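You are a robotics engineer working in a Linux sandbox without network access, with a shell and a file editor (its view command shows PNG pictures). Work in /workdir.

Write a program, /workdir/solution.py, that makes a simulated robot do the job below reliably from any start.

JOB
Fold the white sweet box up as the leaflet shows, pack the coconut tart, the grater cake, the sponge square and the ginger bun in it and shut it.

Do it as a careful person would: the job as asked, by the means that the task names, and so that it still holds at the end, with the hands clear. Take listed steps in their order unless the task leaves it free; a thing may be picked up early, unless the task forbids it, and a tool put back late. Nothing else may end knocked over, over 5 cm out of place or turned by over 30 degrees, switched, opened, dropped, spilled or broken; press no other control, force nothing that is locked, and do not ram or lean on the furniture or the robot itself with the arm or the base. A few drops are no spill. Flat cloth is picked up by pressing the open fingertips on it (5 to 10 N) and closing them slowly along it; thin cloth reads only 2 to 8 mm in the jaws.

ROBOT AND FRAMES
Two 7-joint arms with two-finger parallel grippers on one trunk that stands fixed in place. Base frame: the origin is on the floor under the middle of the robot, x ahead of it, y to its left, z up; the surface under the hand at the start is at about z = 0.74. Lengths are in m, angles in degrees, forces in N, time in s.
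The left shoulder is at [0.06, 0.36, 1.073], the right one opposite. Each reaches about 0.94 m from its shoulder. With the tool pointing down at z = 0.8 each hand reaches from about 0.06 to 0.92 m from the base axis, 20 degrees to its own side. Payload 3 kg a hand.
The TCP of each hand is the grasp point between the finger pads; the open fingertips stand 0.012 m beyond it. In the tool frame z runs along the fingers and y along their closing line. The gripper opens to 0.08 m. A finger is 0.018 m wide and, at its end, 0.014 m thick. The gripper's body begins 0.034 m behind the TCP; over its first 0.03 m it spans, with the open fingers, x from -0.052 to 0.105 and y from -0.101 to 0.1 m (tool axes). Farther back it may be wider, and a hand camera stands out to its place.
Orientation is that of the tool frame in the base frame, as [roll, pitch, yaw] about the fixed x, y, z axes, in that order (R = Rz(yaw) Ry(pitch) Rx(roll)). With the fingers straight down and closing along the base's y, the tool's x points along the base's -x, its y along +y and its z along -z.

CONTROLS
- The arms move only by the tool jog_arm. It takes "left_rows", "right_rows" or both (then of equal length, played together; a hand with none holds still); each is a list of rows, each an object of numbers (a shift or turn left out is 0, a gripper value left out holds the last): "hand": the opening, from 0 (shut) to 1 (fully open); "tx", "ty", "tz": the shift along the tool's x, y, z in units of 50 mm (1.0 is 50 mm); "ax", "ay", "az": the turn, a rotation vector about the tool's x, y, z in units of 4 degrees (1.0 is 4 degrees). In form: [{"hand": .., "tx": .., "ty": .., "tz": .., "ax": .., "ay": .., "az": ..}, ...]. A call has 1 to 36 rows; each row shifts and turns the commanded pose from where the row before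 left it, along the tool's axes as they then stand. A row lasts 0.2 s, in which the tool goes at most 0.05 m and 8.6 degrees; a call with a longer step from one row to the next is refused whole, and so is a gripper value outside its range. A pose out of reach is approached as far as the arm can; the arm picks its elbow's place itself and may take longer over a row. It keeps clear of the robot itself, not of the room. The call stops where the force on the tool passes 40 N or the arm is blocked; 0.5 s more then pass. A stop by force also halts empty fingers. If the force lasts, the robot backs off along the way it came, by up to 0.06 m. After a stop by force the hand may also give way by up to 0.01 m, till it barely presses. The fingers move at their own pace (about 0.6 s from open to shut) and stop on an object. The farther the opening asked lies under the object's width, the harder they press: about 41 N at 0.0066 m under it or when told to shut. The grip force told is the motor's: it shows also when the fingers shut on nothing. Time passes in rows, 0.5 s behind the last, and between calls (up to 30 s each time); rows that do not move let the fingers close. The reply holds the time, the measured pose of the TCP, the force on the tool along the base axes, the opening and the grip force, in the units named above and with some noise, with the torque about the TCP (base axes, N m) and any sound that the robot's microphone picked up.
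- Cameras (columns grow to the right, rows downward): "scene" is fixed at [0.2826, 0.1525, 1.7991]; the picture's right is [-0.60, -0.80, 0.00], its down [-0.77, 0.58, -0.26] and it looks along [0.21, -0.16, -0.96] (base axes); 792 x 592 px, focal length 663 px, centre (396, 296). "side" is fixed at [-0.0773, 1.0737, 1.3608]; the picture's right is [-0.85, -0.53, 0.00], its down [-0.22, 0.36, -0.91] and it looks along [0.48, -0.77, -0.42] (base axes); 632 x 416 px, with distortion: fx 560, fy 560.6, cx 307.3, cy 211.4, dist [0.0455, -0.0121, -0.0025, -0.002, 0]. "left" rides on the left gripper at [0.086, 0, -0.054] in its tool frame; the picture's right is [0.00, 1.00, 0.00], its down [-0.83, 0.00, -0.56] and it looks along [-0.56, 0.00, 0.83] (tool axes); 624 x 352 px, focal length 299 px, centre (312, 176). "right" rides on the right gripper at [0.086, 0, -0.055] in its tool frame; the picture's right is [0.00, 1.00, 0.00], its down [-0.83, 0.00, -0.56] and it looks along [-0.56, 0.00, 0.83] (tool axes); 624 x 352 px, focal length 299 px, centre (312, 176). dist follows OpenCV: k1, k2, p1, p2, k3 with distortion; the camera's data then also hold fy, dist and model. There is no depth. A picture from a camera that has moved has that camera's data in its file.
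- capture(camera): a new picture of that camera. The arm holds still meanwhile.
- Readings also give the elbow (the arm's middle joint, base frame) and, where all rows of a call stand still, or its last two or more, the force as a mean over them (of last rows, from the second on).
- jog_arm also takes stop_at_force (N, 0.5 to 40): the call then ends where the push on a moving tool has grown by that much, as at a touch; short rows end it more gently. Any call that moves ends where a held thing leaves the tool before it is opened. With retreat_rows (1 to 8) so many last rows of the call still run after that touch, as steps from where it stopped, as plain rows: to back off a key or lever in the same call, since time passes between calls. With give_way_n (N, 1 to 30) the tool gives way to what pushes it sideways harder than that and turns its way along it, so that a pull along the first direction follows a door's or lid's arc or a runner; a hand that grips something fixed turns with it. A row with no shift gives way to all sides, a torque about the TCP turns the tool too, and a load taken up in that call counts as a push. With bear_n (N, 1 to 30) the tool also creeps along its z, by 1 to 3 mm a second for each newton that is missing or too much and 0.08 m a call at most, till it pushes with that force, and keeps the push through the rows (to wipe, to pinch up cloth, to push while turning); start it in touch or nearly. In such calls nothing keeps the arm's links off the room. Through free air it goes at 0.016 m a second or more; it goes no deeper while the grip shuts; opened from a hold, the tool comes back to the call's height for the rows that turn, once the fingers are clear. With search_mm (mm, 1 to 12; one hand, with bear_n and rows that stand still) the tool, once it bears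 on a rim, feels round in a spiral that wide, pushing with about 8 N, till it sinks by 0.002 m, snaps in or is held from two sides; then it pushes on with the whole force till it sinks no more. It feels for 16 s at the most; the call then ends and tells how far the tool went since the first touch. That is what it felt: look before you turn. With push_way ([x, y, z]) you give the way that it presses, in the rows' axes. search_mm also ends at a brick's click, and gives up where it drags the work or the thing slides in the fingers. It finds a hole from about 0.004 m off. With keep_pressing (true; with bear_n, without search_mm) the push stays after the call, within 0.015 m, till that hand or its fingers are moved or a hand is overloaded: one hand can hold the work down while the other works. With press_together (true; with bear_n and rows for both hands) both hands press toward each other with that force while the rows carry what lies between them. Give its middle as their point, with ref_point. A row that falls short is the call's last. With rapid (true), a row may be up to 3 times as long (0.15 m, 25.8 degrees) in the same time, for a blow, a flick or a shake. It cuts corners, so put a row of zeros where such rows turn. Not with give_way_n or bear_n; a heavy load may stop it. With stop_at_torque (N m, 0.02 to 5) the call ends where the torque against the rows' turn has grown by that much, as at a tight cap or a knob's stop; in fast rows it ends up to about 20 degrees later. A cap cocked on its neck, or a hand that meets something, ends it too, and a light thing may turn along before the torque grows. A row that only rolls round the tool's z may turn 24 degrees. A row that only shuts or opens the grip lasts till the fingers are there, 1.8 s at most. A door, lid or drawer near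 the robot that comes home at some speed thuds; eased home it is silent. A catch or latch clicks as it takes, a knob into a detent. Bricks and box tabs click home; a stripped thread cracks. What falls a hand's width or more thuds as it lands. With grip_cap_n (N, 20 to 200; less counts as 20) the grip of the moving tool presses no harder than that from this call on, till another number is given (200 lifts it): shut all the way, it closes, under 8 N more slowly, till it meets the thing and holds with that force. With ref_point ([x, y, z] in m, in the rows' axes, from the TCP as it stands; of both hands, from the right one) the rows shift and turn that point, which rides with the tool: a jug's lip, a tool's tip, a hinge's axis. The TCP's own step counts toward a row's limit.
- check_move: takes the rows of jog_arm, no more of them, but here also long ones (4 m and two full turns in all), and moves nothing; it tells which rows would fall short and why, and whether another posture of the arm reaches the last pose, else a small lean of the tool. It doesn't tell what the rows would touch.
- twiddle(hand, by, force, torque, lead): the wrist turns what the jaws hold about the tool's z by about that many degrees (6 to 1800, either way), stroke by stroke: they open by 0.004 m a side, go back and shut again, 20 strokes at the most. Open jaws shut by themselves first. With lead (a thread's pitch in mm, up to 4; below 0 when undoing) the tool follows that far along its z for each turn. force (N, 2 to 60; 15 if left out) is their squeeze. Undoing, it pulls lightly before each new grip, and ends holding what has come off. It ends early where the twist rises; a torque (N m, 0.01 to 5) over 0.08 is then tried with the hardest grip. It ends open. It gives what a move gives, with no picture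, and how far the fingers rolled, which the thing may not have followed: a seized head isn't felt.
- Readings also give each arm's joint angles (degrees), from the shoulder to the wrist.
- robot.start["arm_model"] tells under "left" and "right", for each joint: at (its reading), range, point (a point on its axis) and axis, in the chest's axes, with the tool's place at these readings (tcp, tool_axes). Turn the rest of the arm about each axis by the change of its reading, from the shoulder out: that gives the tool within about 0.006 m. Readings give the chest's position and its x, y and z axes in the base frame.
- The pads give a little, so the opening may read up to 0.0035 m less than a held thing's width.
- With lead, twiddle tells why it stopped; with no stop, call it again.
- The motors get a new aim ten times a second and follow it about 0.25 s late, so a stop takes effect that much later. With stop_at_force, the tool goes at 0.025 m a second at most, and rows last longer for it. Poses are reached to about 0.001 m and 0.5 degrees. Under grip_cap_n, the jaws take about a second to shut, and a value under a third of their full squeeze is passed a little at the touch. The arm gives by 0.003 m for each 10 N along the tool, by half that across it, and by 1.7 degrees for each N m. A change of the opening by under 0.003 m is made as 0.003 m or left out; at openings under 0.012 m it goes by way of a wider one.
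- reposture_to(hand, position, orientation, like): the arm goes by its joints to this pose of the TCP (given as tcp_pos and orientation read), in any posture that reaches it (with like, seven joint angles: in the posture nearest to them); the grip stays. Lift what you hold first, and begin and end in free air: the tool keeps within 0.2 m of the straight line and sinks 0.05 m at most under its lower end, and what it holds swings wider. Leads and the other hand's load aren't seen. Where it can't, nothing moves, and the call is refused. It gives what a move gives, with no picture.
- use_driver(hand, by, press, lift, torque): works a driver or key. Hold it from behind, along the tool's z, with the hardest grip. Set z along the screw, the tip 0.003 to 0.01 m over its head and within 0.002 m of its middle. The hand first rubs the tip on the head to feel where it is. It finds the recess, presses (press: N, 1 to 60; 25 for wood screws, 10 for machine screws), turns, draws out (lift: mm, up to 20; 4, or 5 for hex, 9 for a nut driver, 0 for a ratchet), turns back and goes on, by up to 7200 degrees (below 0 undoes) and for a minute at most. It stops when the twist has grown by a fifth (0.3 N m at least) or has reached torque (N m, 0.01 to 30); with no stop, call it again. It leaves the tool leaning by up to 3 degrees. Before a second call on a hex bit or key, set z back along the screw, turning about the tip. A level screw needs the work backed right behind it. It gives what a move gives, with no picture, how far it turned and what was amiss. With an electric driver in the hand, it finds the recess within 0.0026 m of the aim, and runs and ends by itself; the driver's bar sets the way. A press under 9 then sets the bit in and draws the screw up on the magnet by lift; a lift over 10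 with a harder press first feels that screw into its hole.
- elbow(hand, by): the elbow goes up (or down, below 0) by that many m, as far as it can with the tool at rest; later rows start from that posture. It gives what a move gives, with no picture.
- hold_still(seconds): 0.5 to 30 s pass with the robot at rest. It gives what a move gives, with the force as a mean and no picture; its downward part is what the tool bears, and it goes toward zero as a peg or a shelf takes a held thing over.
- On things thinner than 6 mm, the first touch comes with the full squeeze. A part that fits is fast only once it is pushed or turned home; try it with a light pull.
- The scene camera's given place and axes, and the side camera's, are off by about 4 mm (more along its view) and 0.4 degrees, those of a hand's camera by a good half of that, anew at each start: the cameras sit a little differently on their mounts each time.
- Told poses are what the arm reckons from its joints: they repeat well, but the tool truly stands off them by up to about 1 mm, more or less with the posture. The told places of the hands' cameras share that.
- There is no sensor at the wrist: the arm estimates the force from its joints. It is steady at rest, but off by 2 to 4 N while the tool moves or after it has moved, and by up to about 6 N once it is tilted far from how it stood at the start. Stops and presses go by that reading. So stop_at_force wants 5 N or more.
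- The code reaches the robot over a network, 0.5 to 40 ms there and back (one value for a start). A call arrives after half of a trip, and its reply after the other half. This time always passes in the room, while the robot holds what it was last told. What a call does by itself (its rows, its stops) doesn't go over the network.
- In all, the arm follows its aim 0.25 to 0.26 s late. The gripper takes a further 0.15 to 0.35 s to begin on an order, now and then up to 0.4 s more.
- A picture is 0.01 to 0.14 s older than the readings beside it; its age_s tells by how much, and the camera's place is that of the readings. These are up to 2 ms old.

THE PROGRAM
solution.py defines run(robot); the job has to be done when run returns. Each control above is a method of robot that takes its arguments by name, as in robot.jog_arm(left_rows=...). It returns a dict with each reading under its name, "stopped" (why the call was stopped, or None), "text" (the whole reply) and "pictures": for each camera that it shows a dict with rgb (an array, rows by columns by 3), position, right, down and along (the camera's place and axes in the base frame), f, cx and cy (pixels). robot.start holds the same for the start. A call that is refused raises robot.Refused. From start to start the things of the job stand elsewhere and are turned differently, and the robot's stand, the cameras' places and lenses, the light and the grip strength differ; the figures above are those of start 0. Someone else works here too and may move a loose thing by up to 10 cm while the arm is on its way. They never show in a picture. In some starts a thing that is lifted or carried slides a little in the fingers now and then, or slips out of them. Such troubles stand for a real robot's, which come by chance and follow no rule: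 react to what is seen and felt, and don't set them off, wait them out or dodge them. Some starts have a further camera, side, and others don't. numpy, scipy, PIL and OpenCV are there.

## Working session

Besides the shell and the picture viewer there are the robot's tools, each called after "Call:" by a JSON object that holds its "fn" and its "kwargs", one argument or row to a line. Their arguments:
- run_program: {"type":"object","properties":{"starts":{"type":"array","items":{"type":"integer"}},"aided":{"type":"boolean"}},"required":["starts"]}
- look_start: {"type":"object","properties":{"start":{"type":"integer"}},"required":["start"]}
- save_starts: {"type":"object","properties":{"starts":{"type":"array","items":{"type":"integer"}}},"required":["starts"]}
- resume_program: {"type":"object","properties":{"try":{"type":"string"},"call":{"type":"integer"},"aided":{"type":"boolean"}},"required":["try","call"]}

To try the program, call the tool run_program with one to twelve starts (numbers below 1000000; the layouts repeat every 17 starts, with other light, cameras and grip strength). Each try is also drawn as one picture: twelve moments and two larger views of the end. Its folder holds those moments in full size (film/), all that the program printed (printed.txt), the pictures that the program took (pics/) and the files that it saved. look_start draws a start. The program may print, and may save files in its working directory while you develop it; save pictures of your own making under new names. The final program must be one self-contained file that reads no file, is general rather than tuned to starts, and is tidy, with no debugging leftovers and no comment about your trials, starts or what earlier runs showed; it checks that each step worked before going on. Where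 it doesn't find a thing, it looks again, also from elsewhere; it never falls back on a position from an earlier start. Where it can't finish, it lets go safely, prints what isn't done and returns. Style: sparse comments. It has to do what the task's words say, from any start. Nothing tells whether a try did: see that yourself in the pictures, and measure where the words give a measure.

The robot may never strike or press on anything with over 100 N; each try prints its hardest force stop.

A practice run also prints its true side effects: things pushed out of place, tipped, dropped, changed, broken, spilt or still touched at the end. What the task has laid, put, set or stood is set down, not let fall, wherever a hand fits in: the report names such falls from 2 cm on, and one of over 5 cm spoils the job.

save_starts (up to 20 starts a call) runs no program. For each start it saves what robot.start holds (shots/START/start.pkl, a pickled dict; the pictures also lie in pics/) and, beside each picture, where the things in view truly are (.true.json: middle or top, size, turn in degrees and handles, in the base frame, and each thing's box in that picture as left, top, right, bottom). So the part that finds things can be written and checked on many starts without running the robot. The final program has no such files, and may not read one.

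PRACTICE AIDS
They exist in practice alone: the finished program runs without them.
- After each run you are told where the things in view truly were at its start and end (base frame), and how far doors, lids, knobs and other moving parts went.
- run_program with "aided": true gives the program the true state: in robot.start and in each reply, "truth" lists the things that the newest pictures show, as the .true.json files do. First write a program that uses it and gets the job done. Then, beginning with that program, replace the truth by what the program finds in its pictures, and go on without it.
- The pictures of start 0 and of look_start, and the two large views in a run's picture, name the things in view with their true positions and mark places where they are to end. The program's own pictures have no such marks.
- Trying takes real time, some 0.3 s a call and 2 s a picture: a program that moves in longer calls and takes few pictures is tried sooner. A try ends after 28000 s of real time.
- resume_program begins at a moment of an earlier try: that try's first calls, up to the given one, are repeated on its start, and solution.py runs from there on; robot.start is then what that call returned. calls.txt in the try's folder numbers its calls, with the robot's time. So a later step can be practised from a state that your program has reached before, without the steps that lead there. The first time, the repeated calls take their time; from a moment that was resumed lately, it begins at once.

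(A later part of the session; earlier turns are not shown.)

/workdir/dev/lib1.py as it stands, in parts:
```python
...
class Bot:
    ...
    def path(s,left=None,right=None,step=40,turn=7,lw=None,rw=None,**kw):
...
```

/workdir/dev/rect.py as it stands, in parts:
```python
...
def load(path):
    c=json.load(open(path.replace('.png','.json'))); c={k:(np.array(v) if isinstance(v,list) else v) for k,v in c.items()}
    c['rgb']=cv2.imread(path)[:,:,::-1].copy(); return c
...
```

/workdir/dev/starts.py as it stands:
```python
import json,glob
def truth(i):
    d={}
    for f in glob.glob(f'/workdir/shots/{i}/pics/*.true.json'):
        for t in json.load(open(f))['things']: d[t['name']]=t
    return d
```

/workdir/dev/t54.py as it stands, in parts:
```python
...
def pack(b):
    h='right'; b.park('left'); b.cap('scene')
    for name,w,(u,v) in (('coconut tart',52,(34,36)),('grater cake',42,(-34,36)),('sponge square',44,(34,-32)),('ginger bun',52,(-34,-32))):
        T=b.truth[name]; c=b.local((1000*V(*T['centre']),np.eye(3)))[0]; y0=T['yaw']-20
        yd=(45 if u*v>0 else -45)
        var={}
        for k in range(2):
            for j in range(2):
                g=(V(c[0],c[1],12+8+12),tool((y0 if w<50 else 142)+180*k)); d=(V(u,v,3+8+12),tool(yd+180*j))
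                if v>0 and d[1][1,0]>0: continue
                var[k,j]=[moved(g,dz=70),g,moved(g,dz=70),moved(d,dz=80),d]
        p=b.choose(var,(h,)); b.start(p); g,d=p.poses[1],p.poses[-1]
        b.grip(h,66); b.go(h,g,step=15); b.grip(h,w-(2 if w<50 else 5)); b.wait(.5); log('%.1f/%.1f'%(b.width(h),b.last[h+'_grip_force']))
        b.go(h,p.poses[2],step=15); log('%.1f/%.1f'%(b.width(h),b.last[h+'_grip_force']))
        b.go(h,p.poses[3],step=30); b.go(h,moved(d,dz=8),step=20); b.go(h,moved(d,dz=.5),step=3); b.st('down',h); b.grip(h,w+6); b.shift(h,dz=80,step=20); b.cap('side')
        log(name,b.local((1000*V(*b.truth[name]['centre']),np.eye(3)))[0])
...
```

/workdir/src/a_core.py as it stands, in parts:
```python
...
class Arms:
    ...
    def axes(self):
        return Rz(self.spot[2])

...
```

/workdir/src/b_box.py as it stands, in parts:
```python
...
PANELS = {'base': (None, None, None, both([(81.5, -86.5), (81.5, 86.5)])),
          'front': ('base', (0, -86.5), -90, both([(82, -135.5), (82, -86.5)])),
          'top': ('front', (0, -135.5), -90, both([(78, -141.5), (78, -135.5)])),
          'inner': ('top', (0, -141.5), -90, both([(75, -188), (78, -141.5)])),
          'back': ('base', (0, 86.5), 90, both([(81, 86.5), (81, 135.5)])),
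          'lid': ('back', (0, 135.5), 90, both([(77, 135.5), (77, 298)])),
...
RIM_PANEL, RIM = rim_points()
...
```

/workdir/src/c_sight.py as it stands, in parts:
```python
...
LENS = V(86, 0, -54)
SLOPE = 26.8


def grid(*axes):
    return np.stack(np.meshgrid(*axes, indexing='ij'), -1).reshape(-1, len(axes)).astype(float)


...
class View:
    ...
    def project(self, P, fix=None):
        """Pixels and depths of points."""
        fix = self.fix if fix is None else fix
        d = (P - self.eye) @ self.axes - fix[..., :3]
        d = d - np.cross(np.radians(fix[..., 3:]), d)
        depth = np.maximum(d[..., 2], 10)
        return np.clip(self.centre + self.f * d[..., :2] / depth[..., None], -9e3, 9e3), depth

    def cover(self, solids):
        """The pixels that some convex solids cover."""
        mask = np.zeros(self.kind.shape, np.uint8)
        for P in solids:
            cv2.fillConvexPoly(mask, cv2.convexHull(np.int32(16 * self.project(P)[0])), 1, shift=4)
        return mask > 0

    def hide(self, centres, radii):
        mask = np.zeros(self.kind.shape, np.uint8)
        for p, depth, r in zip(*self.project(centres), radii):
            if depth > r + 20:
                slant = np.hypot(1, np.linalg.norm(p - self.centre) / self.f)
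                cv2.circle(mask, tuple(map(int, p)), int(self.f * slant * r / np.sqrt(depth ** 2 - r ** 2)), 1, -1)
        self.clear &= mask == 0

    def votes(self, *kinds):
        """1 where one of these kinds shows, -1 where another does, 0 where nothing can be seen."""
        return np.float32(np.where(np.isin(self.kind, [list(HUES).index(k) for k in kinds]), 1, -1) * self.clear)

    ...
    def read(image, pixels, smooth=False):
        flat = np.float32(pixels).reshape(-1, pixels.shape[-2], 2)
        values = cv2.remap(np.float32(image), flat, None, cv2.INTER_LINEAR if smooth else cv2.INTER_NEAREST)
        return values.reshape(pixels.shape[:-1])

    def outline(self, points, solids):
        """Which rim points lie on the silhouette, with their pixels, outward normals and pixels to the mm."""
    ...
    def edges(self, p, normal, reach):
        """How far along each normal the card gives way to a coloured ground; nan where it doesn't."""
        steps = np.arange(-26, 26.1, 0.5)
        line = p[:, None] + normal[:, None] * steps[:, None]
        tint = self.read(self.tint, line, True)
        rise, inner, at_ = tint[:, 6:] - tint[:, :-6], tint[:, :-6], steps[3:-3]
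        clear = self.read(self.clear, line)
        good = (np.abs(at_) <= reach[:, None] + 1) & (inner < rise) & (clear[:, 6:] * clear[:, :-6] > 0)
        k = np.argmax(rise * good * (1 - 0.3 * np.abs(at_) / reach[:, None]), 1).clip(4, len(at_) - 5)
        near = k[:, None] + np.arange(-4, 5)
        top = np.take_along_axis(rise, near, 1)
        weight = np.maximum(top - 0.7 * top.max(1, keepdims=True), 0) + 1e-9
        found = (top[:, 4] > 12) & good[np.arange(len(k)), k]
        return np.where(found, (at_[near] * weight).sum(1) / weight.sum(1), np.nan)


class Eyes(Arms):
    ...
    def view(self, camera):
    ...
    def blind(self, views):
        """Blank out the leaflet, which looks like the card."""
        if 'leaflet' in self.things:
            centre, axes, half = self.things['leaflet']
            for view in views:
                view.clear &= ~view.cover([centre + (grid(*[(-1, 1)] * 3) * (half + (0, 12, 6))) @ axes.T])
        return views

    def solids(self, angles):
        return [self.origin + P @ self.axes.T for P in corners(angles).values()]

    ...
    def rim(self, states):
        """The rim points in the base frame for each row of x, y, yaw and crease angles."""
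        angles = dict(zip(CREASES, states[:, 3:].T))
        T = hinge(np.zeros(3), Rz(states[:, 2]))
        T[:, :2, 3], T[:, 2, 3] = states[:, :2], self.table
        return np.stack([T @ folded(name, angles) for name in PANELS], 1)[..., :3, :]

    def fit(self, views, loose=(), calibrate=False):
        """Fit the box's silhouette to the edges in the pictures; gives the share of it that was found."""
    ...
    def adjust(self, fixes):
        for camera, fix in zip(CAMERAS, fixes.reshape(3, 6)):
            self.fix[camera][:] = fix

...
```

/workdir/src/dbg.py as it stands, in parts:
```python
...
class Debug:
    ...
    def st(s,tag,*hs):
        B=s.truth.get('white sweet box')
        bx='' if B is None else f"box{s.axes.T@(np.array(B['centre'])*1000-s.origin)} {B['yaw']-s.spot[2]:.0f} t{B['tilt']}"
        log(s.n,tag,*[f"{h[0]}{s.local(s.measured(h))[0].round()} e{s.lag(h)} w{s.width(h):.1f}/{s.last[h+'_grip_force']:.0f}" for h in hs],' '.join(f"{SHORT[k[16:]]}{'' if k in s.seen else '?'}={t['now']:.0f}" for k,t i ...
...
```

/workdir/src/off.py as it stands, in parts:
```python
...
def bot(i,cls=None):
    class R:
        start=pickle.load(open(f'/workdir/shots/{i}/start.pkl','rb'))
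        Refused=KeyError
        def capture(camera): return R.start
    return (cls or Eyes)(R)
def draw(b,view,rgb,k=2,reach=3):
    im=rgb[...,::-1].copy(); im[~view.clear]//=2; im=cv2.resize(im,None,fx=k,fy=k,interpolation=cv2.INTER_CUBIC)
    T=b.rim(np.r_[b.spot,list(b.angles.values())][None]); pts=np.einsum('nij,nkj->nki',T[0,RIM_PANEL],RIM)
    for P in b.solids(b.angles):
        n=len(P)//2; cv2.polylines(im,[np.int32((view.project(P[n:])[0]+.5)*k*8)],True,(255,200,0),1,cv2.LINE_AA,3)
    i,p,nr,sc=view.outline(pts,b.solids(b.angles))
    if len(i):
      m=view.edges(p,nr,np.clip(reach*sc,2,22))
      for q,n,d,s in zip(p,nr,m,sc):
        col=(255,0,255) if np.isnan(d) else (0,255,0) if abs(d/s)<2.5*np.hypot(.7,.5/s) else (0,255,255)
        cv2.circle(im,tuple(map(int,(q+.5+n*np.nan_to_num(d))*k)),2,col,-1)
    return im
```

```bash
cd /workdir; for i in 0 1 2 3 4 5 6 7 8 9 10 11; do echo "-- $i"; grep -v " plan " runs/084_start$i/log.txt | cut -c1-330 | sed 's/array//g; s/  */ /g'; done; ls runs/084_start0 | head -30 | tr '\n' ' '
```

```text
-- 0
sh0.84 [534. 143. 5.] err[ 0.9 -0.4 0. ] 8.8741569 39.1
{'scene': ([ 1.5, 1.7, 5.2, -0. , 0.3, 0. ]), 'left': ([ 0.5, -1.1, -3.1, -0.2, -0.2, -0.1]), 'right': ([ 0.2, -0.2, 3.5, 0.1, 0.1, 0. ])}
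420.0 {'leaflet': ([899.5, 142.6, 864.9]), 'board': ([ 613., -214., 746.]), 'lid': ([520.2, 359.7, 749. ]), 'tray': ([536.7, 124.1, 749. ]), 'coconut tart': ([ 631., -334., 762.]), 'grater cake': ([ 616., -251., 762.]), 'sponge square': ([ 605., -169., 762.]), 'ginger bun': ([598., -91
{'coconut tart': (([2., 2.]), np.float64(13.5)), 'grater cake': (([0., 4.]), np.float64(-3.0)), 'sponge square': (([1., 5.]), np.float64(3.5)), 'ginger bun': (([7., 2.]), np.float64(38.5))}
-- 1
TROUBLE no posture reaches the work
9 halt l[-25. 181. 286.] e[ 0.1 0. -0.4] w80.1/0 r[ 192. -338. 404.] e[ 0.9 -0.5 0.2] w80.1/0 box[-4.6 -2.2 1. ] -2 t0
-- 2
12 repost left [ 4.2 0.2 24.2 138.4 -4.4 44.2 -58.1] [ -7.7 0.1 36. 138.4 -4.4 44.1 -58. ]
sh0.89 [518. 191. 50.] err[ 1. -0.4 0.2] 9.873442163 46.8
{'scene': ([ 0.2, -0.5, 4.5, 0.1, 0. , 0.1]), 'left': ([ 3.5, -0.3, -1.6, -0.1, 0.3, 0. ]), 'right': ([-0.1, -0.9, -0.5, 0.2, 0.2, 0.1])}
316.0 {'leaflet': ([851.3, 156.9, 864.9]), 'board': ([ 581., -140., 746.]), 'lid': ([352.1, 322.6, 749. ]), 'tray': ([535.7, 173.9, 749. ]), 'coconut tart': ([ 458., -147., 762.]), 'grater cake': ([ 539.5, -143. , 762. ]), 'sponge square': ([ 623., -139., 762.]), 'ginger bun': ([ 711.,
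{'coconut tart': (([ 1., -1.]), np.float64(39.5)), 'grater cake': (([ 0.5, -1. ]), np.float64(0.5)), 'sponge square': (([2., 0.]), np.float64(-3.0)), 'ginger bun': (([ 8., -4.]), np.float64(-39.5))}
-- 3
sh0.98 [499. 208. -7.] err[-0.6 -0.3 -0.2] 9.9353602 40.0
{'scene': ([-3.5, 1.6, 15.6, -0.1, 0.1, 0.1]), 'left': ([ 0.1, -3.3, 0.3, -0.1, -0.1, 0. ]), 'right': ([-1.2, -1.2, 0.7, 0.3, 0.1, -0.1])}
316.0 {'leaflet': ([855.8, 61.4, 864.9]), 'board': ([ 598., -253., 746.]), 'lid': ([528.9, 414.7, 749. ]), 'tray': ([500.1, 180.2, 749. ]), 'coconut tart': ([ 637., -133., 762.]), 'grater cake': ([ 611., -209., 762.]), 'sponge square': ([ 587.5, -290. , 762. ]), 'ginger bun': ([ 561.,
{'coconut tart': (([2., 0.]), np.float64(-35.75)), 'grater cake': (([2., 2.]), np.float64(-1.0)), 'sponge square': (([ 4.5, -2. ]), np.float64(5.75)), 'ginger bun': (([ 4., -12.]), np.float64(-38.25))}
-- 4
TROUBLE no posture reaches the work
13 halt l[-17. -57. 220.] e[ 0.5 0.6 -0.2] w80.0/0 r[-254. -352. 403.] e[ 0.2 0.4 -0.4] w80.0/0 box[-1.7 1.4 1. ] 0 t0
-- 5
TROUBLE no posture reaches the work
13 halt l[-17. -57. 220.] e[0.4 0.2 0.1] w80.2/0 r[ 100. -390. 403.] e[ 0.7 -0.4 -0.1] w80.2/0 box[1.1 1.9 1. ] 2 t0
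-- 6
TROUBLE no posture reaches the work
13 halt l[-17. -57. 220.] e[-0. -0.1 0.3] w79.9/0 r[-161. -481. 403.] e[ 0.3 -1. -0.4] w79.9/0 box[ 0.8 -2.1 1. ] 0 t0
-- 7
10 repost left [ 10.9 -3.5 14.8 140.6 1.1 42.7 47.2] [ 22.2 -3.3 3.4 140.6 0.3 42.7 47.9]
sh0.96 [594. 155. 24.] err[ 1.3 -1. -0.1] 9.039270451 38.2
{'scene': ([ 0.3, -0.1, 4.8, -0.2, 0.1, 0. ]), 'left': ([-0.4, 1.7, 5.7, -0.1, -0.2, -0.3]), 'right': ([-1.5, 2.7, 8. , 0.3, 0.4, 0.5])}
368.0 {'leaflet': ([853.8, 157.4, 864.9]), 'board': ([ 612., -298., 746.]), 'lid': ([511.8, 352.1, 749. ]), 'tray': ([602.2, 133.8, 749. ]), 'coconut tart': ([ 556., -186., 762.]), 'grater cake': ([ 594., -262., 762.]), 'sponge square': ([ 628., -333., 762.]), 'ginger bun': ([ 665., -4
{'coconut tart': (([-3., 3.]), np.float64(16.5)), 'grater cake': (([0., 1.]), np.float64(0.5)), 'sponge square': (([-2., 4.]), np.float64(1.5)), 'ginger bun': (([0., 2.]), np.float64(16.5))}
-- 8
10 repost left [ 9.8 -3. 15.1 140. 0.8 43. 50.5] [ 21.9 -2.9 3. 140.1 0.2 42.8 50.7]
sh0.89 [595. 172. 26.] err[ 0.6 -0.4 0.1] 8.522135926 38.4
{'scene': ([-1. , -0.8, 15.5, 0.1, -0. , -0.1]), 'left': ([ 0.8, -1.3, 2.5, 0.2, 0.2, -0. ]), 'right': ([ 1.6, -0.7, 5. , 0. , 0. , 0.1])}
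420.0 {'leaflet': ([869.2, 293.7, 864.9]), 'board': ([ 726., -115., 746.]), 'lid': ([505. , 357.8, 749. ]), 'tray': ([608.5, 145.4, 749. ]), 'coconut tart': ([ 608.5, -136. , 762. ]), 'grater cake': ([ 687.5, -120. , 762. ]), 'sponge square': ([ 769.5, -102. , 762. ]), 'ginger bun': ([
{'coconut tart': (([ 0.5, -2. ]), np.float64(23.0)), 'grater cake': (([-0.5, -3. ]), np.float64(1.5)), 'sponge square': (([ 1.5, -2. ]), np.float64(-5.0)), 'ginger bun': (([ 5., -8.]), np.float64(-42.5))}
-- 9
sh1.00 [636. 155. 10.] err[-0.5 -1.4 0.1] 7.605747668 34.4
{'scene': ([ 0.8, 0. , 5.1, -0.2, 0.1, 0.1]), 'left': ([-2.2, 0.4, 6.4, -0.1, -0. , 0.1]), 'right': ([ 2. , -0.8, 2.7, -0.1, -0. , -0.1])}
416.0 {'leaflet': ([961.7, 128.1, 864.9]), 'board': ([ 703., -308., 746.]), 'lid': ([596.1, 365. , 749. ]), 'tray': ([637.2, 132.4, 749. ]), 'coconut tart': ([ 815., -267., 762.]), 'grater cake': ([ 736., -296., 762.]), 'sponge square': ([ 658., -319., 762.]), 'ginger bun': ([ 581., -3
{'coconut tart': (([-2., 0.]), np.float64(25.0)), 'grater cake': (([-4., -2.]), np.float64(-1.75)), 'sponge square': (([-4., 2.]), np.float64(0.5)), 'ginger bun': (([-4., -2.]), np.float64(12.0))}
-- 10
TROUBLE no posture reaches the work
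13 halt l[-17. -58. 220.] e[-0.2 -0.4 0.2] w80.1/0 r[-183. -363. 403.] e[ 0.1 -0.6 -0.2] w80.1/0 box[-0.9 -9. 1. ] -0 t0
-- 11
sh0.98 [573. 114. 11.] err[-0.6 -0.6 0. ] 9.610065077 39.1
{'scene': ([-0.5, -1.8, 12.9, 0.3, 0.1, -0. ]), 'left': ([-0.9, -1. , 4.6, 0.1, 0.1, 0.1]), 'right': ([-1.7, -2.3, 2.3, -0.1, -0.2, -0. ])}
368.0 {'leaflet': ([919.4, 209.3, 864.9]), 'board': ([ 553., -263., 746.]), 'lid': ([533.3, 325.7, 749. ]), 'tray': ([576.4, 93.4, 749. ]), 'coconut tart': ([ 526., -380., 762.]), 'grater cake': ([ 543.5, -298. , 762. ]), 'sponge square': ([ 563., -221., 762.]), 'ginger bun': ([ 581.,
{'coconut tart': (([-1., 5.]), np.float64(38.25)), 'grater cake': (([-0.5, 7. ]), np.float64(0.5)), 'sponge square': (([1., 4.]), np.float64(0.75)), 'ginger bun': (([ 2., -1.]), np.float64(44.5))}
calls.txt end.pkl film film.png log.txt pics printed.txt solution.py v11.pkl v13.pkl v16.pkl v18.pkl v20.pkl v3.pkl v6.pkl v7.pkl v9.pkl 
```

```bash
cd /workdir; cat >> src/off.py <<'E'
import glob
def load_view(b,d,n):
    last,camera,pic=pickle.load(open(f'{d}/v{n}.pkl','rb')); pic=dict(pic); pic['rgb']=cv2.imdecode(pic['rgb'],1)
    class R:
        Refused=KeyError
        def capture(camera): return {**last,'pictures':{camera:pic}}
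    b.robot=R; v=b.view(camera); v.rgb=pic['rgb']; v.n=n; return v
def nums(d,pre='v'): return sorted(int(os.path.basename(f)[len(pre):-4]) for f in glob.glob(f'{d}/{pre}[0-9]*.pkl'))
def restore(st):
    b=bot(0,Folder)
    for k,v in st.items(): setattr(b,k,v)
    return b
def show(b,views,k=1,cols=2,reach=3,out='/tmp/m.png'):
    ims=[draw(b,v,v.rgb,k,reach) for v in views]; H=max(a.shape[0] for a in ims); W=max(a.shape[1] for a in ims)
    ims=[cv2.copyMakeBorder(a,0,H-a.shape[0],0,W-a.shape[1],0) for a in ims]
    while len(ims)%cols: ims.append(ims[0]*0)
    cv2.imwrite(out,np.vstack([np.hstack(ims[i:i+cols]) for i in range(0,len(ims),cols)]))
E
cat > /tmp/v3.py <<'E'
exec(open('/workdir/src/off.py').read())
import collections
res=collections.defaultdict(list)
for i in (0,2,3,7,8,9,11):
    d=f'/workdir/runs/084_start{i}'; st,T,f=pickle.load(open(d+'/end.pkl','rb')); b=restore(st); b.spot=f; b.adjust(np.zeros(18))
    vs=b.blind([load_view(b,d,n) for n in nums(d)])
    Tm=b.rim(np.r_[b.spot,list(b.angles.values())][None]); pts=np.einsum('nij,nkj->nki',Tm[0,RIM_PANEL],RIM)
    for v in vs[3:]:
        idx,p,nr,sc=v.outline(pts,b.solids(b.angles)); m=v.edges(p,nr,np.clip(8*sc,2,22))/sc
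        for j,x in zip(idx,m):
            if np.isfinite(x):
                e=RIM[j,1,:2]-RIM[j,0,:2]; res[list(PANELS)[RIM_PANEL[j]],int(round(np.degrees(np.arctan2(e[1],e[0]))))].append((x,RIM[j,0,2],i))
for k in sorted(res):
    a=np.array(res[k])
    if len(a)>15: print(k,len(a),'%.1f'%np.median(a[:,0]),'low %.1f high %.1f'%tuple(np.median(a[a[:,1]==z,0]) if (a[:,1]==z).any() else np.nan for z in (0,3)))
a=np.vstack([np.array(v) for v in res.values()]); print([(i,round(np.median(a[a[:,2]==i,0]),1)) for i in set(a[:,2])])
b.fit(vs,calibrate=True); show(b,vs[4:6],2,1)
E
python /tmp/v3.py
```

```text
Traceback (most recent call last):
  File "/tmp/v3.py", line 9, in <module>
    idx,p,nr,sc=v.outline(pts,b.solids(b.angles)); m=v.edges(p,nr,np.clip(8*sc,2,22))/sc
                                                     ~~~~~~~^^^^^^^^^^^^^^^^^^^^^^^^^
  File "/workdir/src/c_sight.py", line 102, in edges
    tint = self.read(self.tint, line, True)
  File "/workdir/src/c_sight.py", line 82, in read
    values = cv2.remap(np.float32(image), flat, None, cv2.INTER_LINEAR if smooth else cv2.INTER_NEAREST)
cv2.error: OpenCV(4.12.0) /io/opencv/modules/imgproc/src/imgwarp.cpp:1703: error: (-215:Assertion failed) !_map1.empty() in function 'remap'
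```

View /tmp/m.png

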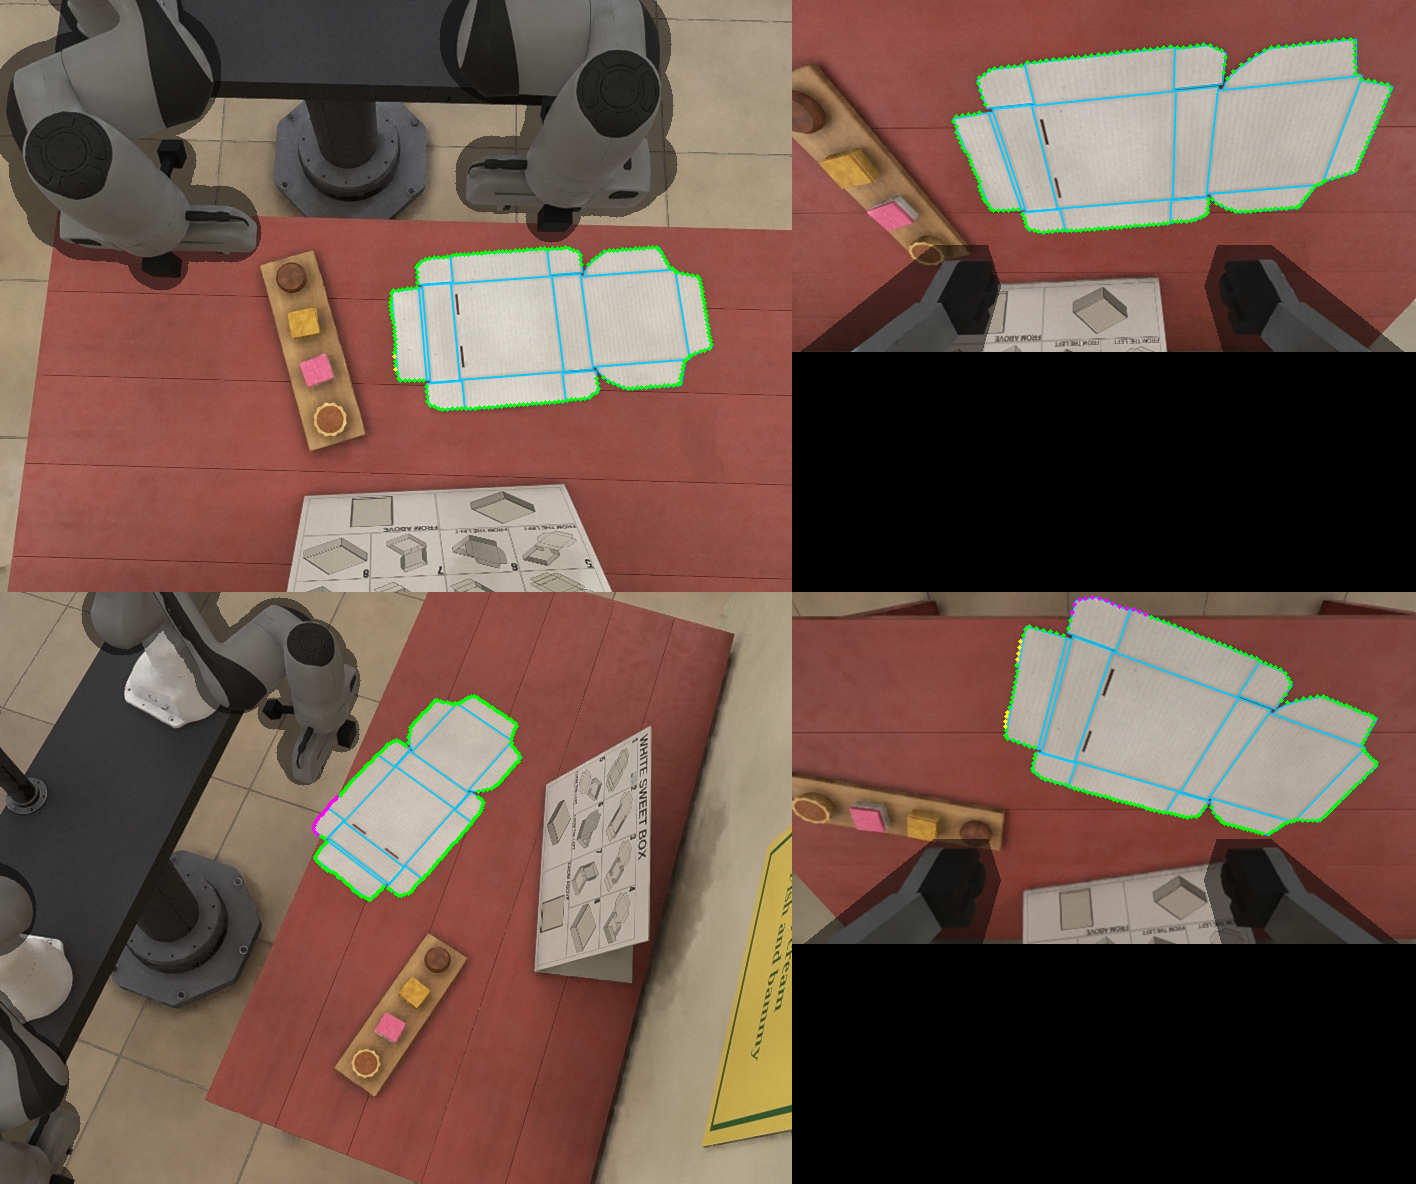

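```bash
cd /workdir; python - <<'E'
s=open('/workdir/src/c_sight.py').read()
s=s.replace('''        for P in solids:
            cv2.fillConvexPoly(mask, cv2.convexHull(np.int32(16 * self.project(P)[0])), 1, shift=4)
''','''        for P in solids:
            pixels, depth = self.project(P)
            if depth.min() <= 10:
                pixels, depth = self.project((P + (P[:, None] - P) * np.linspace(0, 1, 12)[:, None, None, None]).reshape(-1, 3))
            if depth.max() > 10:
                cv2.fillConvexPoly(mask, cv2.convexHull(np.int32(16 * pixels[depth > 10])), 1, shift=4)
''')
open('/workdir/src/c_sight.py','w').write(s)
E
python /tmp/v3.py
```

```text
Traceback (most recent call last):
  File "/tmp/v3.py", line 9, in <module>
    idx,p,nr,sc=v.outline(pts,b.solids(b.angles)); m=v.edges(p,nr,np.clip(8*sc,2,22))/sc
                                                     ~~~~~~~^^^^^^^^^^^^^^^^^^^^^^^^^
  File "/workdir/src/c_sight.py", line 106, in edges
    tint = self.read(self.tint, line, True)
  File "/workdir/src/c_sight.py", line 86, in read
    values = cv2.remap(np.float32(image), flat, None, cv2.INTER_LINEAR if smooth else cv2.INTER_NEAREST)
cv2.error: OpenCV(4.12.0) /io/opencv/modules/imgproc/src/imgwarp.cpp:1703: error: (-215:Assertion failed) !_map1.empty() in function 'remap'
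```

```bash
cd /workdir; cat > /tmp/v4.py <<'E'
exec(open('/workdir/src/off.py').read())
for i in (0,2):
    d=f'/workdir/runs/084_start{i}'; st,T,f=pickle.load(open(d+'/end.pkl','rb')); b=restore(st); b.spot=f; b.adjust(np.zeros(18))
    vs=b.blind([load_view(b,d,n) for n in nums(d)]); print([round(v.clear.mean(),2) for v in vs])
    if i==0: show(b,vs[1:],.7,3)
E
python /tmp/v4.py
```

```text
[np.float64(0.87), np.float64(0.83), np.float64(0.85), np.float64(0.0), np.float64(0.83), np.float64(0.81), np.float64(0.81), np.float64(0.84), np.float64(0.11)]
[np.float64(0.85), np.float64(0.82), np.float64(0.84), np.float64(0.85), np.float64(0.8), np.float64(0.82), np.float64(0.85), np.float64(0.8), np.float64(0.22)]
```

View /tmp/m.png

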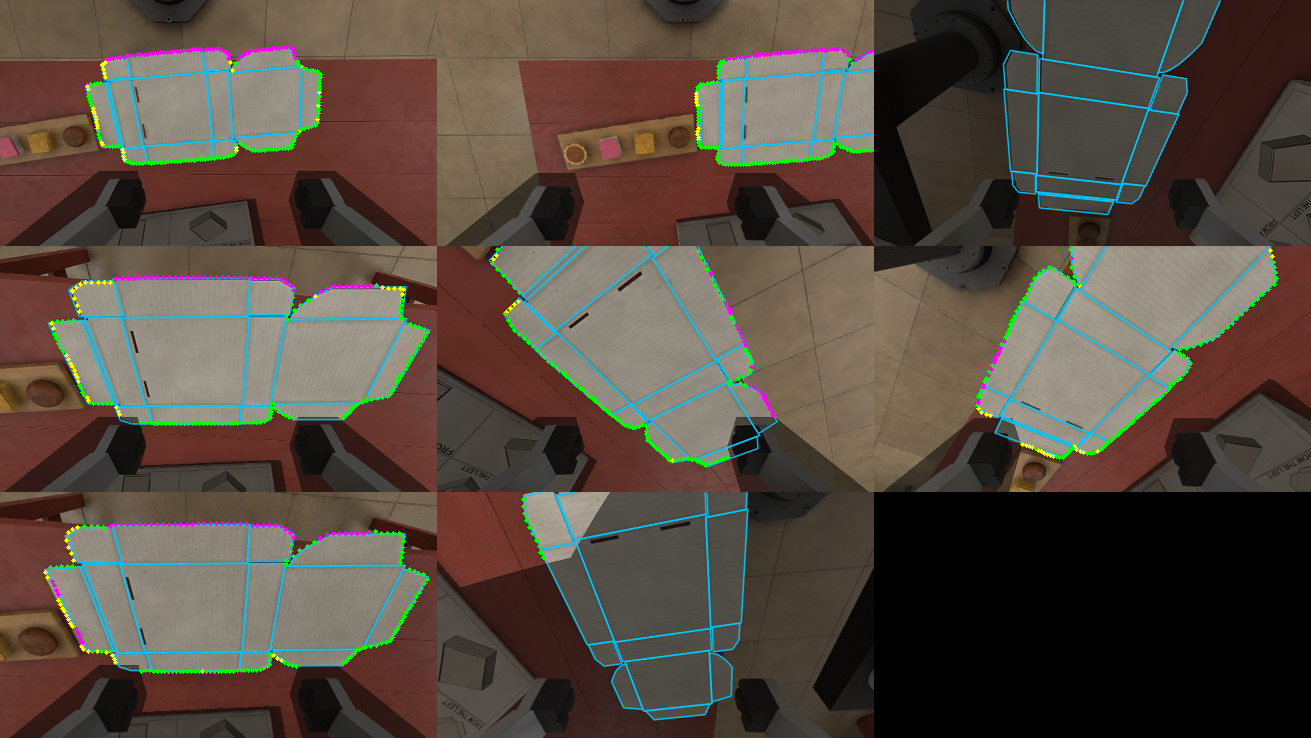

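```bash
cd /workdir; python - <<'E'
s=open('/workdir/src/c_sight.py').read()
a=s.index('    def hide(self'); b=s.index('    def votes(')
s=s[:a]+'''    def hide(self, centres, radii):
        """Blank out what some balls cover."""
        rows, columns = self.kind.shape
        pixels = grid(np.arange(1.5, rows, 4), np.arange(1.5, columns, 4))[:, ::-1]
        rays = np.c_[pixels - self.centre, np.full(len(pixels), self.f)] @ self.axes.T
        rays /= np.linalg.norm(rays, axis=1, keepdims=True)
        d = centres - self.eye
        hit = (rays @ d.T > np.sqrt(np.maximum((d * d).sum(1) - radii ** 2, 0))).any(1)
        self.clear &= cv2.resize(np.uint8(hit).reshape(len(np.arange(1.5, rows, 4)), -1), (columns, rows)) == 0

'''+s[b:]
open('/workdir/src/c_sight.py','w').write(s)
E
python /tmp/v4.py; python /tmp/v3.py
```

```text
[np.float64(0.87), np.float64(0.83), np.float64(0.85), np.float64(0.71), np.float64(0.83), np.float64(0.81), np.float64(0.81), np.float64(0.84), np.float64(0.77)]
[np.float64(0.87), np.float64(0.82), np.float64(0.84), np.float64(0.85), np.float64(0.8), np.float64(0.82), np.float64(0.85), np.float64(0.8), np.float64(0.82)]
('far back ear', 90) 210 1.8 low nan high 1.8
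('far back ear', 117) 126 1.3 low nan high 1.3
('far back ear', 180) 139 -0.0 low -0.6 high 0.1
('far front ear', 0) 134 2.1 low 0.9 high 2.3
('far front ear', 63) 78 2.3 low nan high 2.3
('far front ear', 90) 177 1.9 low nan high 1.9
('far side', 90) 966 1.9 low nan high 1.9
('far wing', 36) 28 1.5 low nan high 1.5
('far wing', 45) 42 1.4 low 0.5 high 1.8
('far wing', 56) 84 1.4 low 1.5 high 1.4
('far wing', 62) 83 1.1 low 1.5 high 1.1
('far wing', 90) 278 1.2 low nan high 1.2
('far wing', 161) 192 1.1 low nan high 1.1
('flap', -107) 75 1.6 low 1.9 high 1.5
('flap', 107) 136 1.4 low nan high 1.4
('flap', 180) 352 2.4 low nan high 2.4
('front', 0) 17 3.9 low nan high 3.9
('inner', -86) 141 0.2 low -0.1 high 0.9
('inner', 0) 559 3.5 low nan high 3.5
('inner', 86) 201 1.8 low nan high 1.8
('lid', -90) 34 1.8 low -0.3 high 2.1
('lid', 90) 39 1.4 low nan high 1.4
('lid', 180) 37 1.9 low nan high 1.9
('near back ear', -90) 27 -0.8 low -1.7 high -0.2
('near back ear', 0) 125 -0.3 low -0.9 high -0.1
('near back ear', 63) 115 1.0 low 0.5 high 1.5
('near back ear', 90) 193 1.3 low 1.3 high 1.3
('near front ear', 90) 127 0.3 low -0.3 high 1.3
('near front ear', 117) 53 2.1 low nan high 2.1
('near front ear', 180) 108 2.6 low nan high 2.6
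('near side', 90) 863 1.0 low 0.2 high 1.3
('near wing', 19) 91 1.2 low nan high 1.2
('near wing', 90) 154 0.8 low 0.5 high 2.6
('near wing', 118) 53 0.2 low -0.2 high 0.6
('near wing', 124) 77 0.2 low -0.5 high 1.3
('near wing', 135) 42 0.1 low -0.2 high 1.5
('near wing', 144) 28 0.1 low -0.2 high 1.4
('near wing', 166) 18 -0.0 low -0.6 high 0.9
[(np.float64(0.0), np.float64(0.9)), (np.float64(2.0), np.float64(0.1)), (np.float64(3.0), np.float64(1.4)), (np.float64(7.0), np.float64(2.0)), (np.float64(8.0), np.float64(2.6)), (np.float64(9.0), np.float64(1.3)), (np.float64(11.0), np.float64(2.0))]
```

```bash
cd /workdir; python - <<'E'
s=open('/workdir/src/c_sight.py').read()
s=s.replace("weight.sum(1), np.nan)","weight.sum(1) - HALO, np.nan)")
s=s.replace("SLOPE = 26.8\n","SLOPE = 26.8\nHALO = 0.7\n")
open('/workdir/src/c_sight.py','w').write(s)
E
cat > /tmp/v3.py <<'E'
exec(open('/workdir/src/off.py').read())
import collections
D=[]
for i in (0,2,3,7,8,9,11):
    d=f'/workdir/runs/084_start{i}'; st,T,f=pickle.load(open(d+'/end.pkl','rb')); b=restore(st); b.adjust(np.zeros(18))
    vs=b.blind([load_view(b,d,n) for n in nums(d)]); D.append((b,vs[:1]+vs[3:],f))
for HALO in (0,1.2,.8):
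  res=collections.defaultdict(list); E=[]; F=[]
  for b,vs,f in D:
    b.adjust(np.zeros(18)); b.spot=f+2; b.fit(vs,calibrate=True); E.append(b.spot-f); F.append(np.ravel(list(b.fix.values())))
    Tm=b.rim(np.r_[b.spot,list(b.angles.values())][None]); pts=np.einsum('nij,nkj->nki',Tm[0,RIM_PANEL],RIM)
    for v in vs[1:]:
        idx,p,nr,sc=v.outline(pts,b.solids(b.angles)); m=v.edges(p,nr,np.clip(5*sc,2,22))/sc
        for j,x in zip(idx,m):
            if np.isfinite(x):
                e=RIM[j,1,:2]-RIM[j,0,:2]; res[list(PANELS)[RIM_PANEL[j]],int(round(np.degrees(np.arctan2(e[1],e[0]))))].append((x,RIM[j,0,2]))
  with np.printoptions(precision=2): print(HALO,np.mean(E,0),np.std(E,0),'\n',np.mean(F,0),'\n',np.std(F,0))
for k in sorted(res):
    a=np.array(res[k])
    if len(a)>40: print(k,len(a),'%.1f/%.1f'%tuple(np.median(a[a[:,1]==z,0]) if (a[:,1]==z).any() else np.nan for z in (0,3)),end='; ')
E
python /tmp/v3.py
```

```text
0 [ 0.4  -0.71  0.03] [0.71 0.37 0.12] 
 [-0.32 -0.03  9.1   0.02  0.1  -0.01  0.13 -0.59  2.13 -0.05 -0.02 -0.05  0.09 -0.67  3.01  0.03  0.05  0.06] 
 [1.53 1.16 4.85 0.17 0.1  0.07 1.63 1.41 3.44 0.13 0.19 0.15 1.43 1.1  2.41 0.09 0.14 0.19]
1.2 [ 0.43 -0.66  0.07] [0.72 0.36 0.11] 
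 [ 0.62  0.88 -6.11  0.08  0.11  0.    0.07 -1.15 -0.77 -0.24 -0.01 -0.06 -0.12 -1.34  0.13 -0.16  0.07  0.08] 
 [2.75 1.91 5.89 0.2  0.12 0.07 1.58 1.43 3.43 0.14 0.2  0.16 1.56 1.38 2.46 0.1  0.15 0.16]
0.8 [ 0.39 -0.63  0.05] [0.7  0.36 0.11] 
 [ 0.32  0.66 -1.28  0.06  0.11 -0.    0.08 -0.98  0.12 -0.18 -0.01 -0.06 -0.03 -1.11  1.01 -0.1   0.06  0.07] 
 [2.46 1.72 5.54 0.19 0.11 0.08 1.63 1.39 3.42 0.13 0.19 0.16 1.51 1.3  2.43 0.1  0.15 0.17]
('far back ear', 90) 210 nan/0.1; ('far back ear', 117) 126 nan/0.1; ('far back ear', 180) 138 -0.2/-0.3; ('far front ear', 0) 136 0.7/0.1; ('far front ear', 63) 77 nan/0.1; ('far front ear', 90) 172 nan/0.0; ('far side', 90) 965 nan/0.0; ('far wing', 45) 42 -0.8/-0.2; ('far wing', 56) 84 -0.4/-0.1; ('far wing', 62) 82 -0.5/-0.5; ('far wing', 90) 279 nan/-0.5; ('far wing', 161) 191 nan/-0.3; ('flap', -107) 74 0.3/-0.3; ('flap', 107) 136 nan/-0.3; ('flap', 180) 351 nan/0.1; ('inner', -86) 147 0.2/-0.2; ('inner', 0) 564 nan/0.3; ('inner', 86) 200 nan/-0.2; ('near back ear', 0) 129 -0.3/-0.1; ('near back ear', 63) 116 0.3/0.1; ('near back ear', 90) 192 -0.0/0.2; ('near front ear', 90) 124 -0.0/0.1; ('near front ear', 117) 53 nan/0.4; ('near front ear', 180) 107 nan/-0.0; ('near side', 90) 862 -0.1/-0.0; ('near wing', 19) 94 nan/-0.4; ('near wing', 90) 156 -0.6/-0.9; ('near wing', 118) 54 -1.2/-0.3; ('near wing', 124) 82 -0.9/-0.1; ('near wing', 135) 42 -1.0/-0.1; 
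```

```bash
cd /workdir; sed -i 's/^HALO = 0.7/HALO = 0.8/' src/c_sight.py; for t in 21 29 30 31 32 33 45 47; do for d in runs/0*_start3; do if [ -f $d/solution.py ] && tail -n $(wc -l < dev/t$t.py) $d/solution.py | cmp -s - dev/t$t.py; then echo "t$t $d"; fi; done; done; grep -n "def pad_lift" -A14 runs/035_start3/solution.py; cut -c1-200 runs/035_start3/log.txt | head -50
```

```text
t21 runs/037_start3
t29 runs/049_start3
t30 runs/050_start3
t31 runs/051_start3
t32 runs/052_start3
t33 runs/053_start3
t45 runs/070_start3
t47 runs/074_start3
425:    def pad_lift(self, hand, crease, rest, top):
426-        below = crease.length * sind(rest) + 1
427-        self.go(hand, moved(crease.pad(0, -4), dz=5), width=70)
428-        self.go(hand, crease.pad(0, -4, 1), step=2)
429-        self.go(hand, crease.pad(rest, 7, below), step=3)
430-        self.st('squeeze', *HANDS)
431-        for part in np.array_split(span(rest, top, 4), 2):
432-            self.go(hand, *[crease.pad(a, np.interp(a, (25, 45), (7, 5)), below) for a in part], step=5)
433-            self.st('lift', *HANDS)
434-        self.wait(2)
435-        self.st('held', *HANDS)
436-        self.go(hand, crease.pad(top, 1, below), crease.pad(top * 0.7, 0, below), crease.pad(top * 0.4, -6, below - 2), step=6)
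437-        self.shift(hand, dz=10)
438-        self.st('rel')
439-
1 plan right (-98, -15, 200, 27, 180) room 39/39 [ 97.  41. -36. 115.  -1.  15.  59.]
5 hold r[-102.7  -16.8   17.5] e[0.4 0.1 7.7] F[ 0.8 -5.1 19.9] w0.0/34  box[0.8 0.1 2. ] -7 t0
5 plan left 180 room 49/39 [ 16.  26.   1. 121.  -0.  35. 100.]
9 squeeze l[92.6 -4.5 15.1] e[4.  0.5 2.4] F[12.4  2.1 -0.2] w71.3/6 r[-104.9  -15.6   17.4] e[-1.8  1.3  7.6] F[-1.7 -3.4 17.8] w0.0/34  box[-1.4  1.8  2. ] -7 t0
10 lift l[92.1 -4.3 23.7] e[4.1 0.7 1.8] F[11.4  0.8 -1.8] w71.3/5 r[-105.2  -15.4   17.4] e[-2.1  1.5  7.6] F[-2.  -3.2 17.2] w0.0/34 LS=2 box[-2.4  1.7  5. ] -7 t3
11 lift l[91.1 -4.7 33.5] e[5.5 0.3 2.6] F[15.   2.6 -1.5] w71.6/7 r[-105.3  -15.4   17.3] e[-2.2  1.5  7.5] F[-2.5 -3.2 17.2] w0.0/34 BW=2 LS=5 box[-2.4  1.7  9. ] -7 t5
12 held l[91.  -4.8 33.5] e[5.4 0.2 2.6] F[14.7  2.6 -1.5] w71.6/6 r[-105.4  -15.3   17.3] e[-2.3  1.5  7.5] F[-2.6 -3.4 17.6] w0.0/34 BW=2 LS=5 box[-2.4  1.7  9. ] -7 t5
14 rel  box[-2.4  1.7  2. ] -7 t0
17 squeeze l[92.3 -5.  14.7] e[ 3.6 -0.   2. ] F[12.6  1.  -1.1] w71.3/5 r[-105.2  -15.2   17.4] e[-2.1  1.7  7.6] F[-2.  -2.7 17.2] w0.0/34  box[-2.4  1.7  2. ] -7 t0
18 lift l[90.6 -4.8 34.8] e[5.9 0.2 2.5] F[15.8  1.7 -0.9] w71.6/7 r[-105.7  -15.1   17.4] e[-2.6  1.8  7.6] F[-2.9 -2.9 17.4] w0.0/34 BW=2 LS=6 box[-2.4  1.7 10. ] -7 t6
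19 lift l[85.7 -4.1 50.7] e[8.2 0.9 4.6] F[21.9  1.3  1.3] w72.3/10 r[-107.9  -14.6   17.3] e[-4.8  2.2  7.5] F[-6.2 -2.3 17.9] w0.0/34 RS=5 BW=3 LS=9 box[-5.5  2.3 15. ] -7 t9
20 held l[85.7 -4.2 50.4] e[8.3 0.8 4.3] F[22.1  2.2  1.4] w72.3/10 r[-108.   -14.5   17.3] e[-4.9  2.3  7.5] F[-6.8 -2.9 17.9] w0.0/34 RS=5 BW=3 LS=9 box[-5.5  2.3 14. ] -7 t9
22 rel  box[-3.6  2.6  2. ] -7 t0
25 squeeze l[91.8 -5.1 14.4] e[ 3.1 -0.1  1.7] F[10.1  1.8 -2.3] w70.9/5 r[-106.3  -14.2   17.3] e[-3.1  2.6  7.5] F[-3.8 -0.7 16.4] w0.0/34  box[-2.6  2.7  2. ] -7 t0
26 lift l[90.4 -5.  33.8] e[5. 0. 3.] F[14.4  0.5 -1.3] w71.6/7 r[-106.4  -14.2   17.3] e[-3.2  2.6  7.5] F[-4.2 -1.1 17. ] w0.0/34 BW=2 LS=5 box[-3.6  2.6  9. ] -7 t5
27 lift l[85.4 -4.7 51.2] e[7.9 0.3 5. ] F[22.   2.7  1. ] w72.3/10 r[-107.9  -13.9   17.3] e[-4.8  2.9  7.5] F[-7.  -1.5 17.2] w0.0/34 RS=6 BW=3 LS=9 box[-5.5  2.3 14. ] -7 t9
28 held l[85.3 -4.8 51.2] e[7.8 0.2 5. ] F[21.8  2.6  1.1] w72.3/10 r[-108.1  -13.9   17.3] e[-5.   2.9  7.5] F[-7.4 -1.2 17.1] w0.0/34 RS=6 BW=3 LS=9 box[-5.5  2.3 14. ] -7 t9
30 rel  box[-3.6  2.6  2. ] -7 t0
33 squeeze l[91.6 -5.5 14.4] e[ 3.  -0.5  1.7] F[9.9 0.5 0.1] w70.9/4 r[-106.6  -13.9   17.4] e[-3.5  3.   7.6] F[-5.8  1.2 15.9] w0.0/34  box[-3.6  2.6  2. ] -7 t0
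34 lift l[90.2 -5.5 33.1] e[ 4.9 -0.5  2.3] F[12.6  1.2 -0.6] w71.6/6 r[-106.6  -13.9   17.4] e[-3.5  3.   7.6] F[-5.   1.3 15.7] w0.0/34 BW=2 LS=5 box[-3.6  2.6  9. ] -7 t5
35 lift l[85.7 -4.5 51.2] e[8.2 0.5 5. ] F[21.1 -0.4  2.1] w72.3/10 r[-107.9  -13.6   17.6] e[-4.8  3.2  7.8] F[-7.2  0.4 16.8] w0.0/34 RS=5 BW=3 LS=9 box[-5.7  3.3 15. ] -7 t9
36 held l[85.5 -4.4 51.1] e[8.1 0.6 4.9] F[21.  -0.3  2.2] w72.3/10 r[-108.   -13.6   17.6] e[-4.9  3.2  7.8] F[-7.6  0.3 16.7] w0.0/34 RS=5 BW=3 LS=9 box[-5.7  3.3 15. ] -7 t9
38 rel  box[-3.7  3.6  2. ] -7 t0
```

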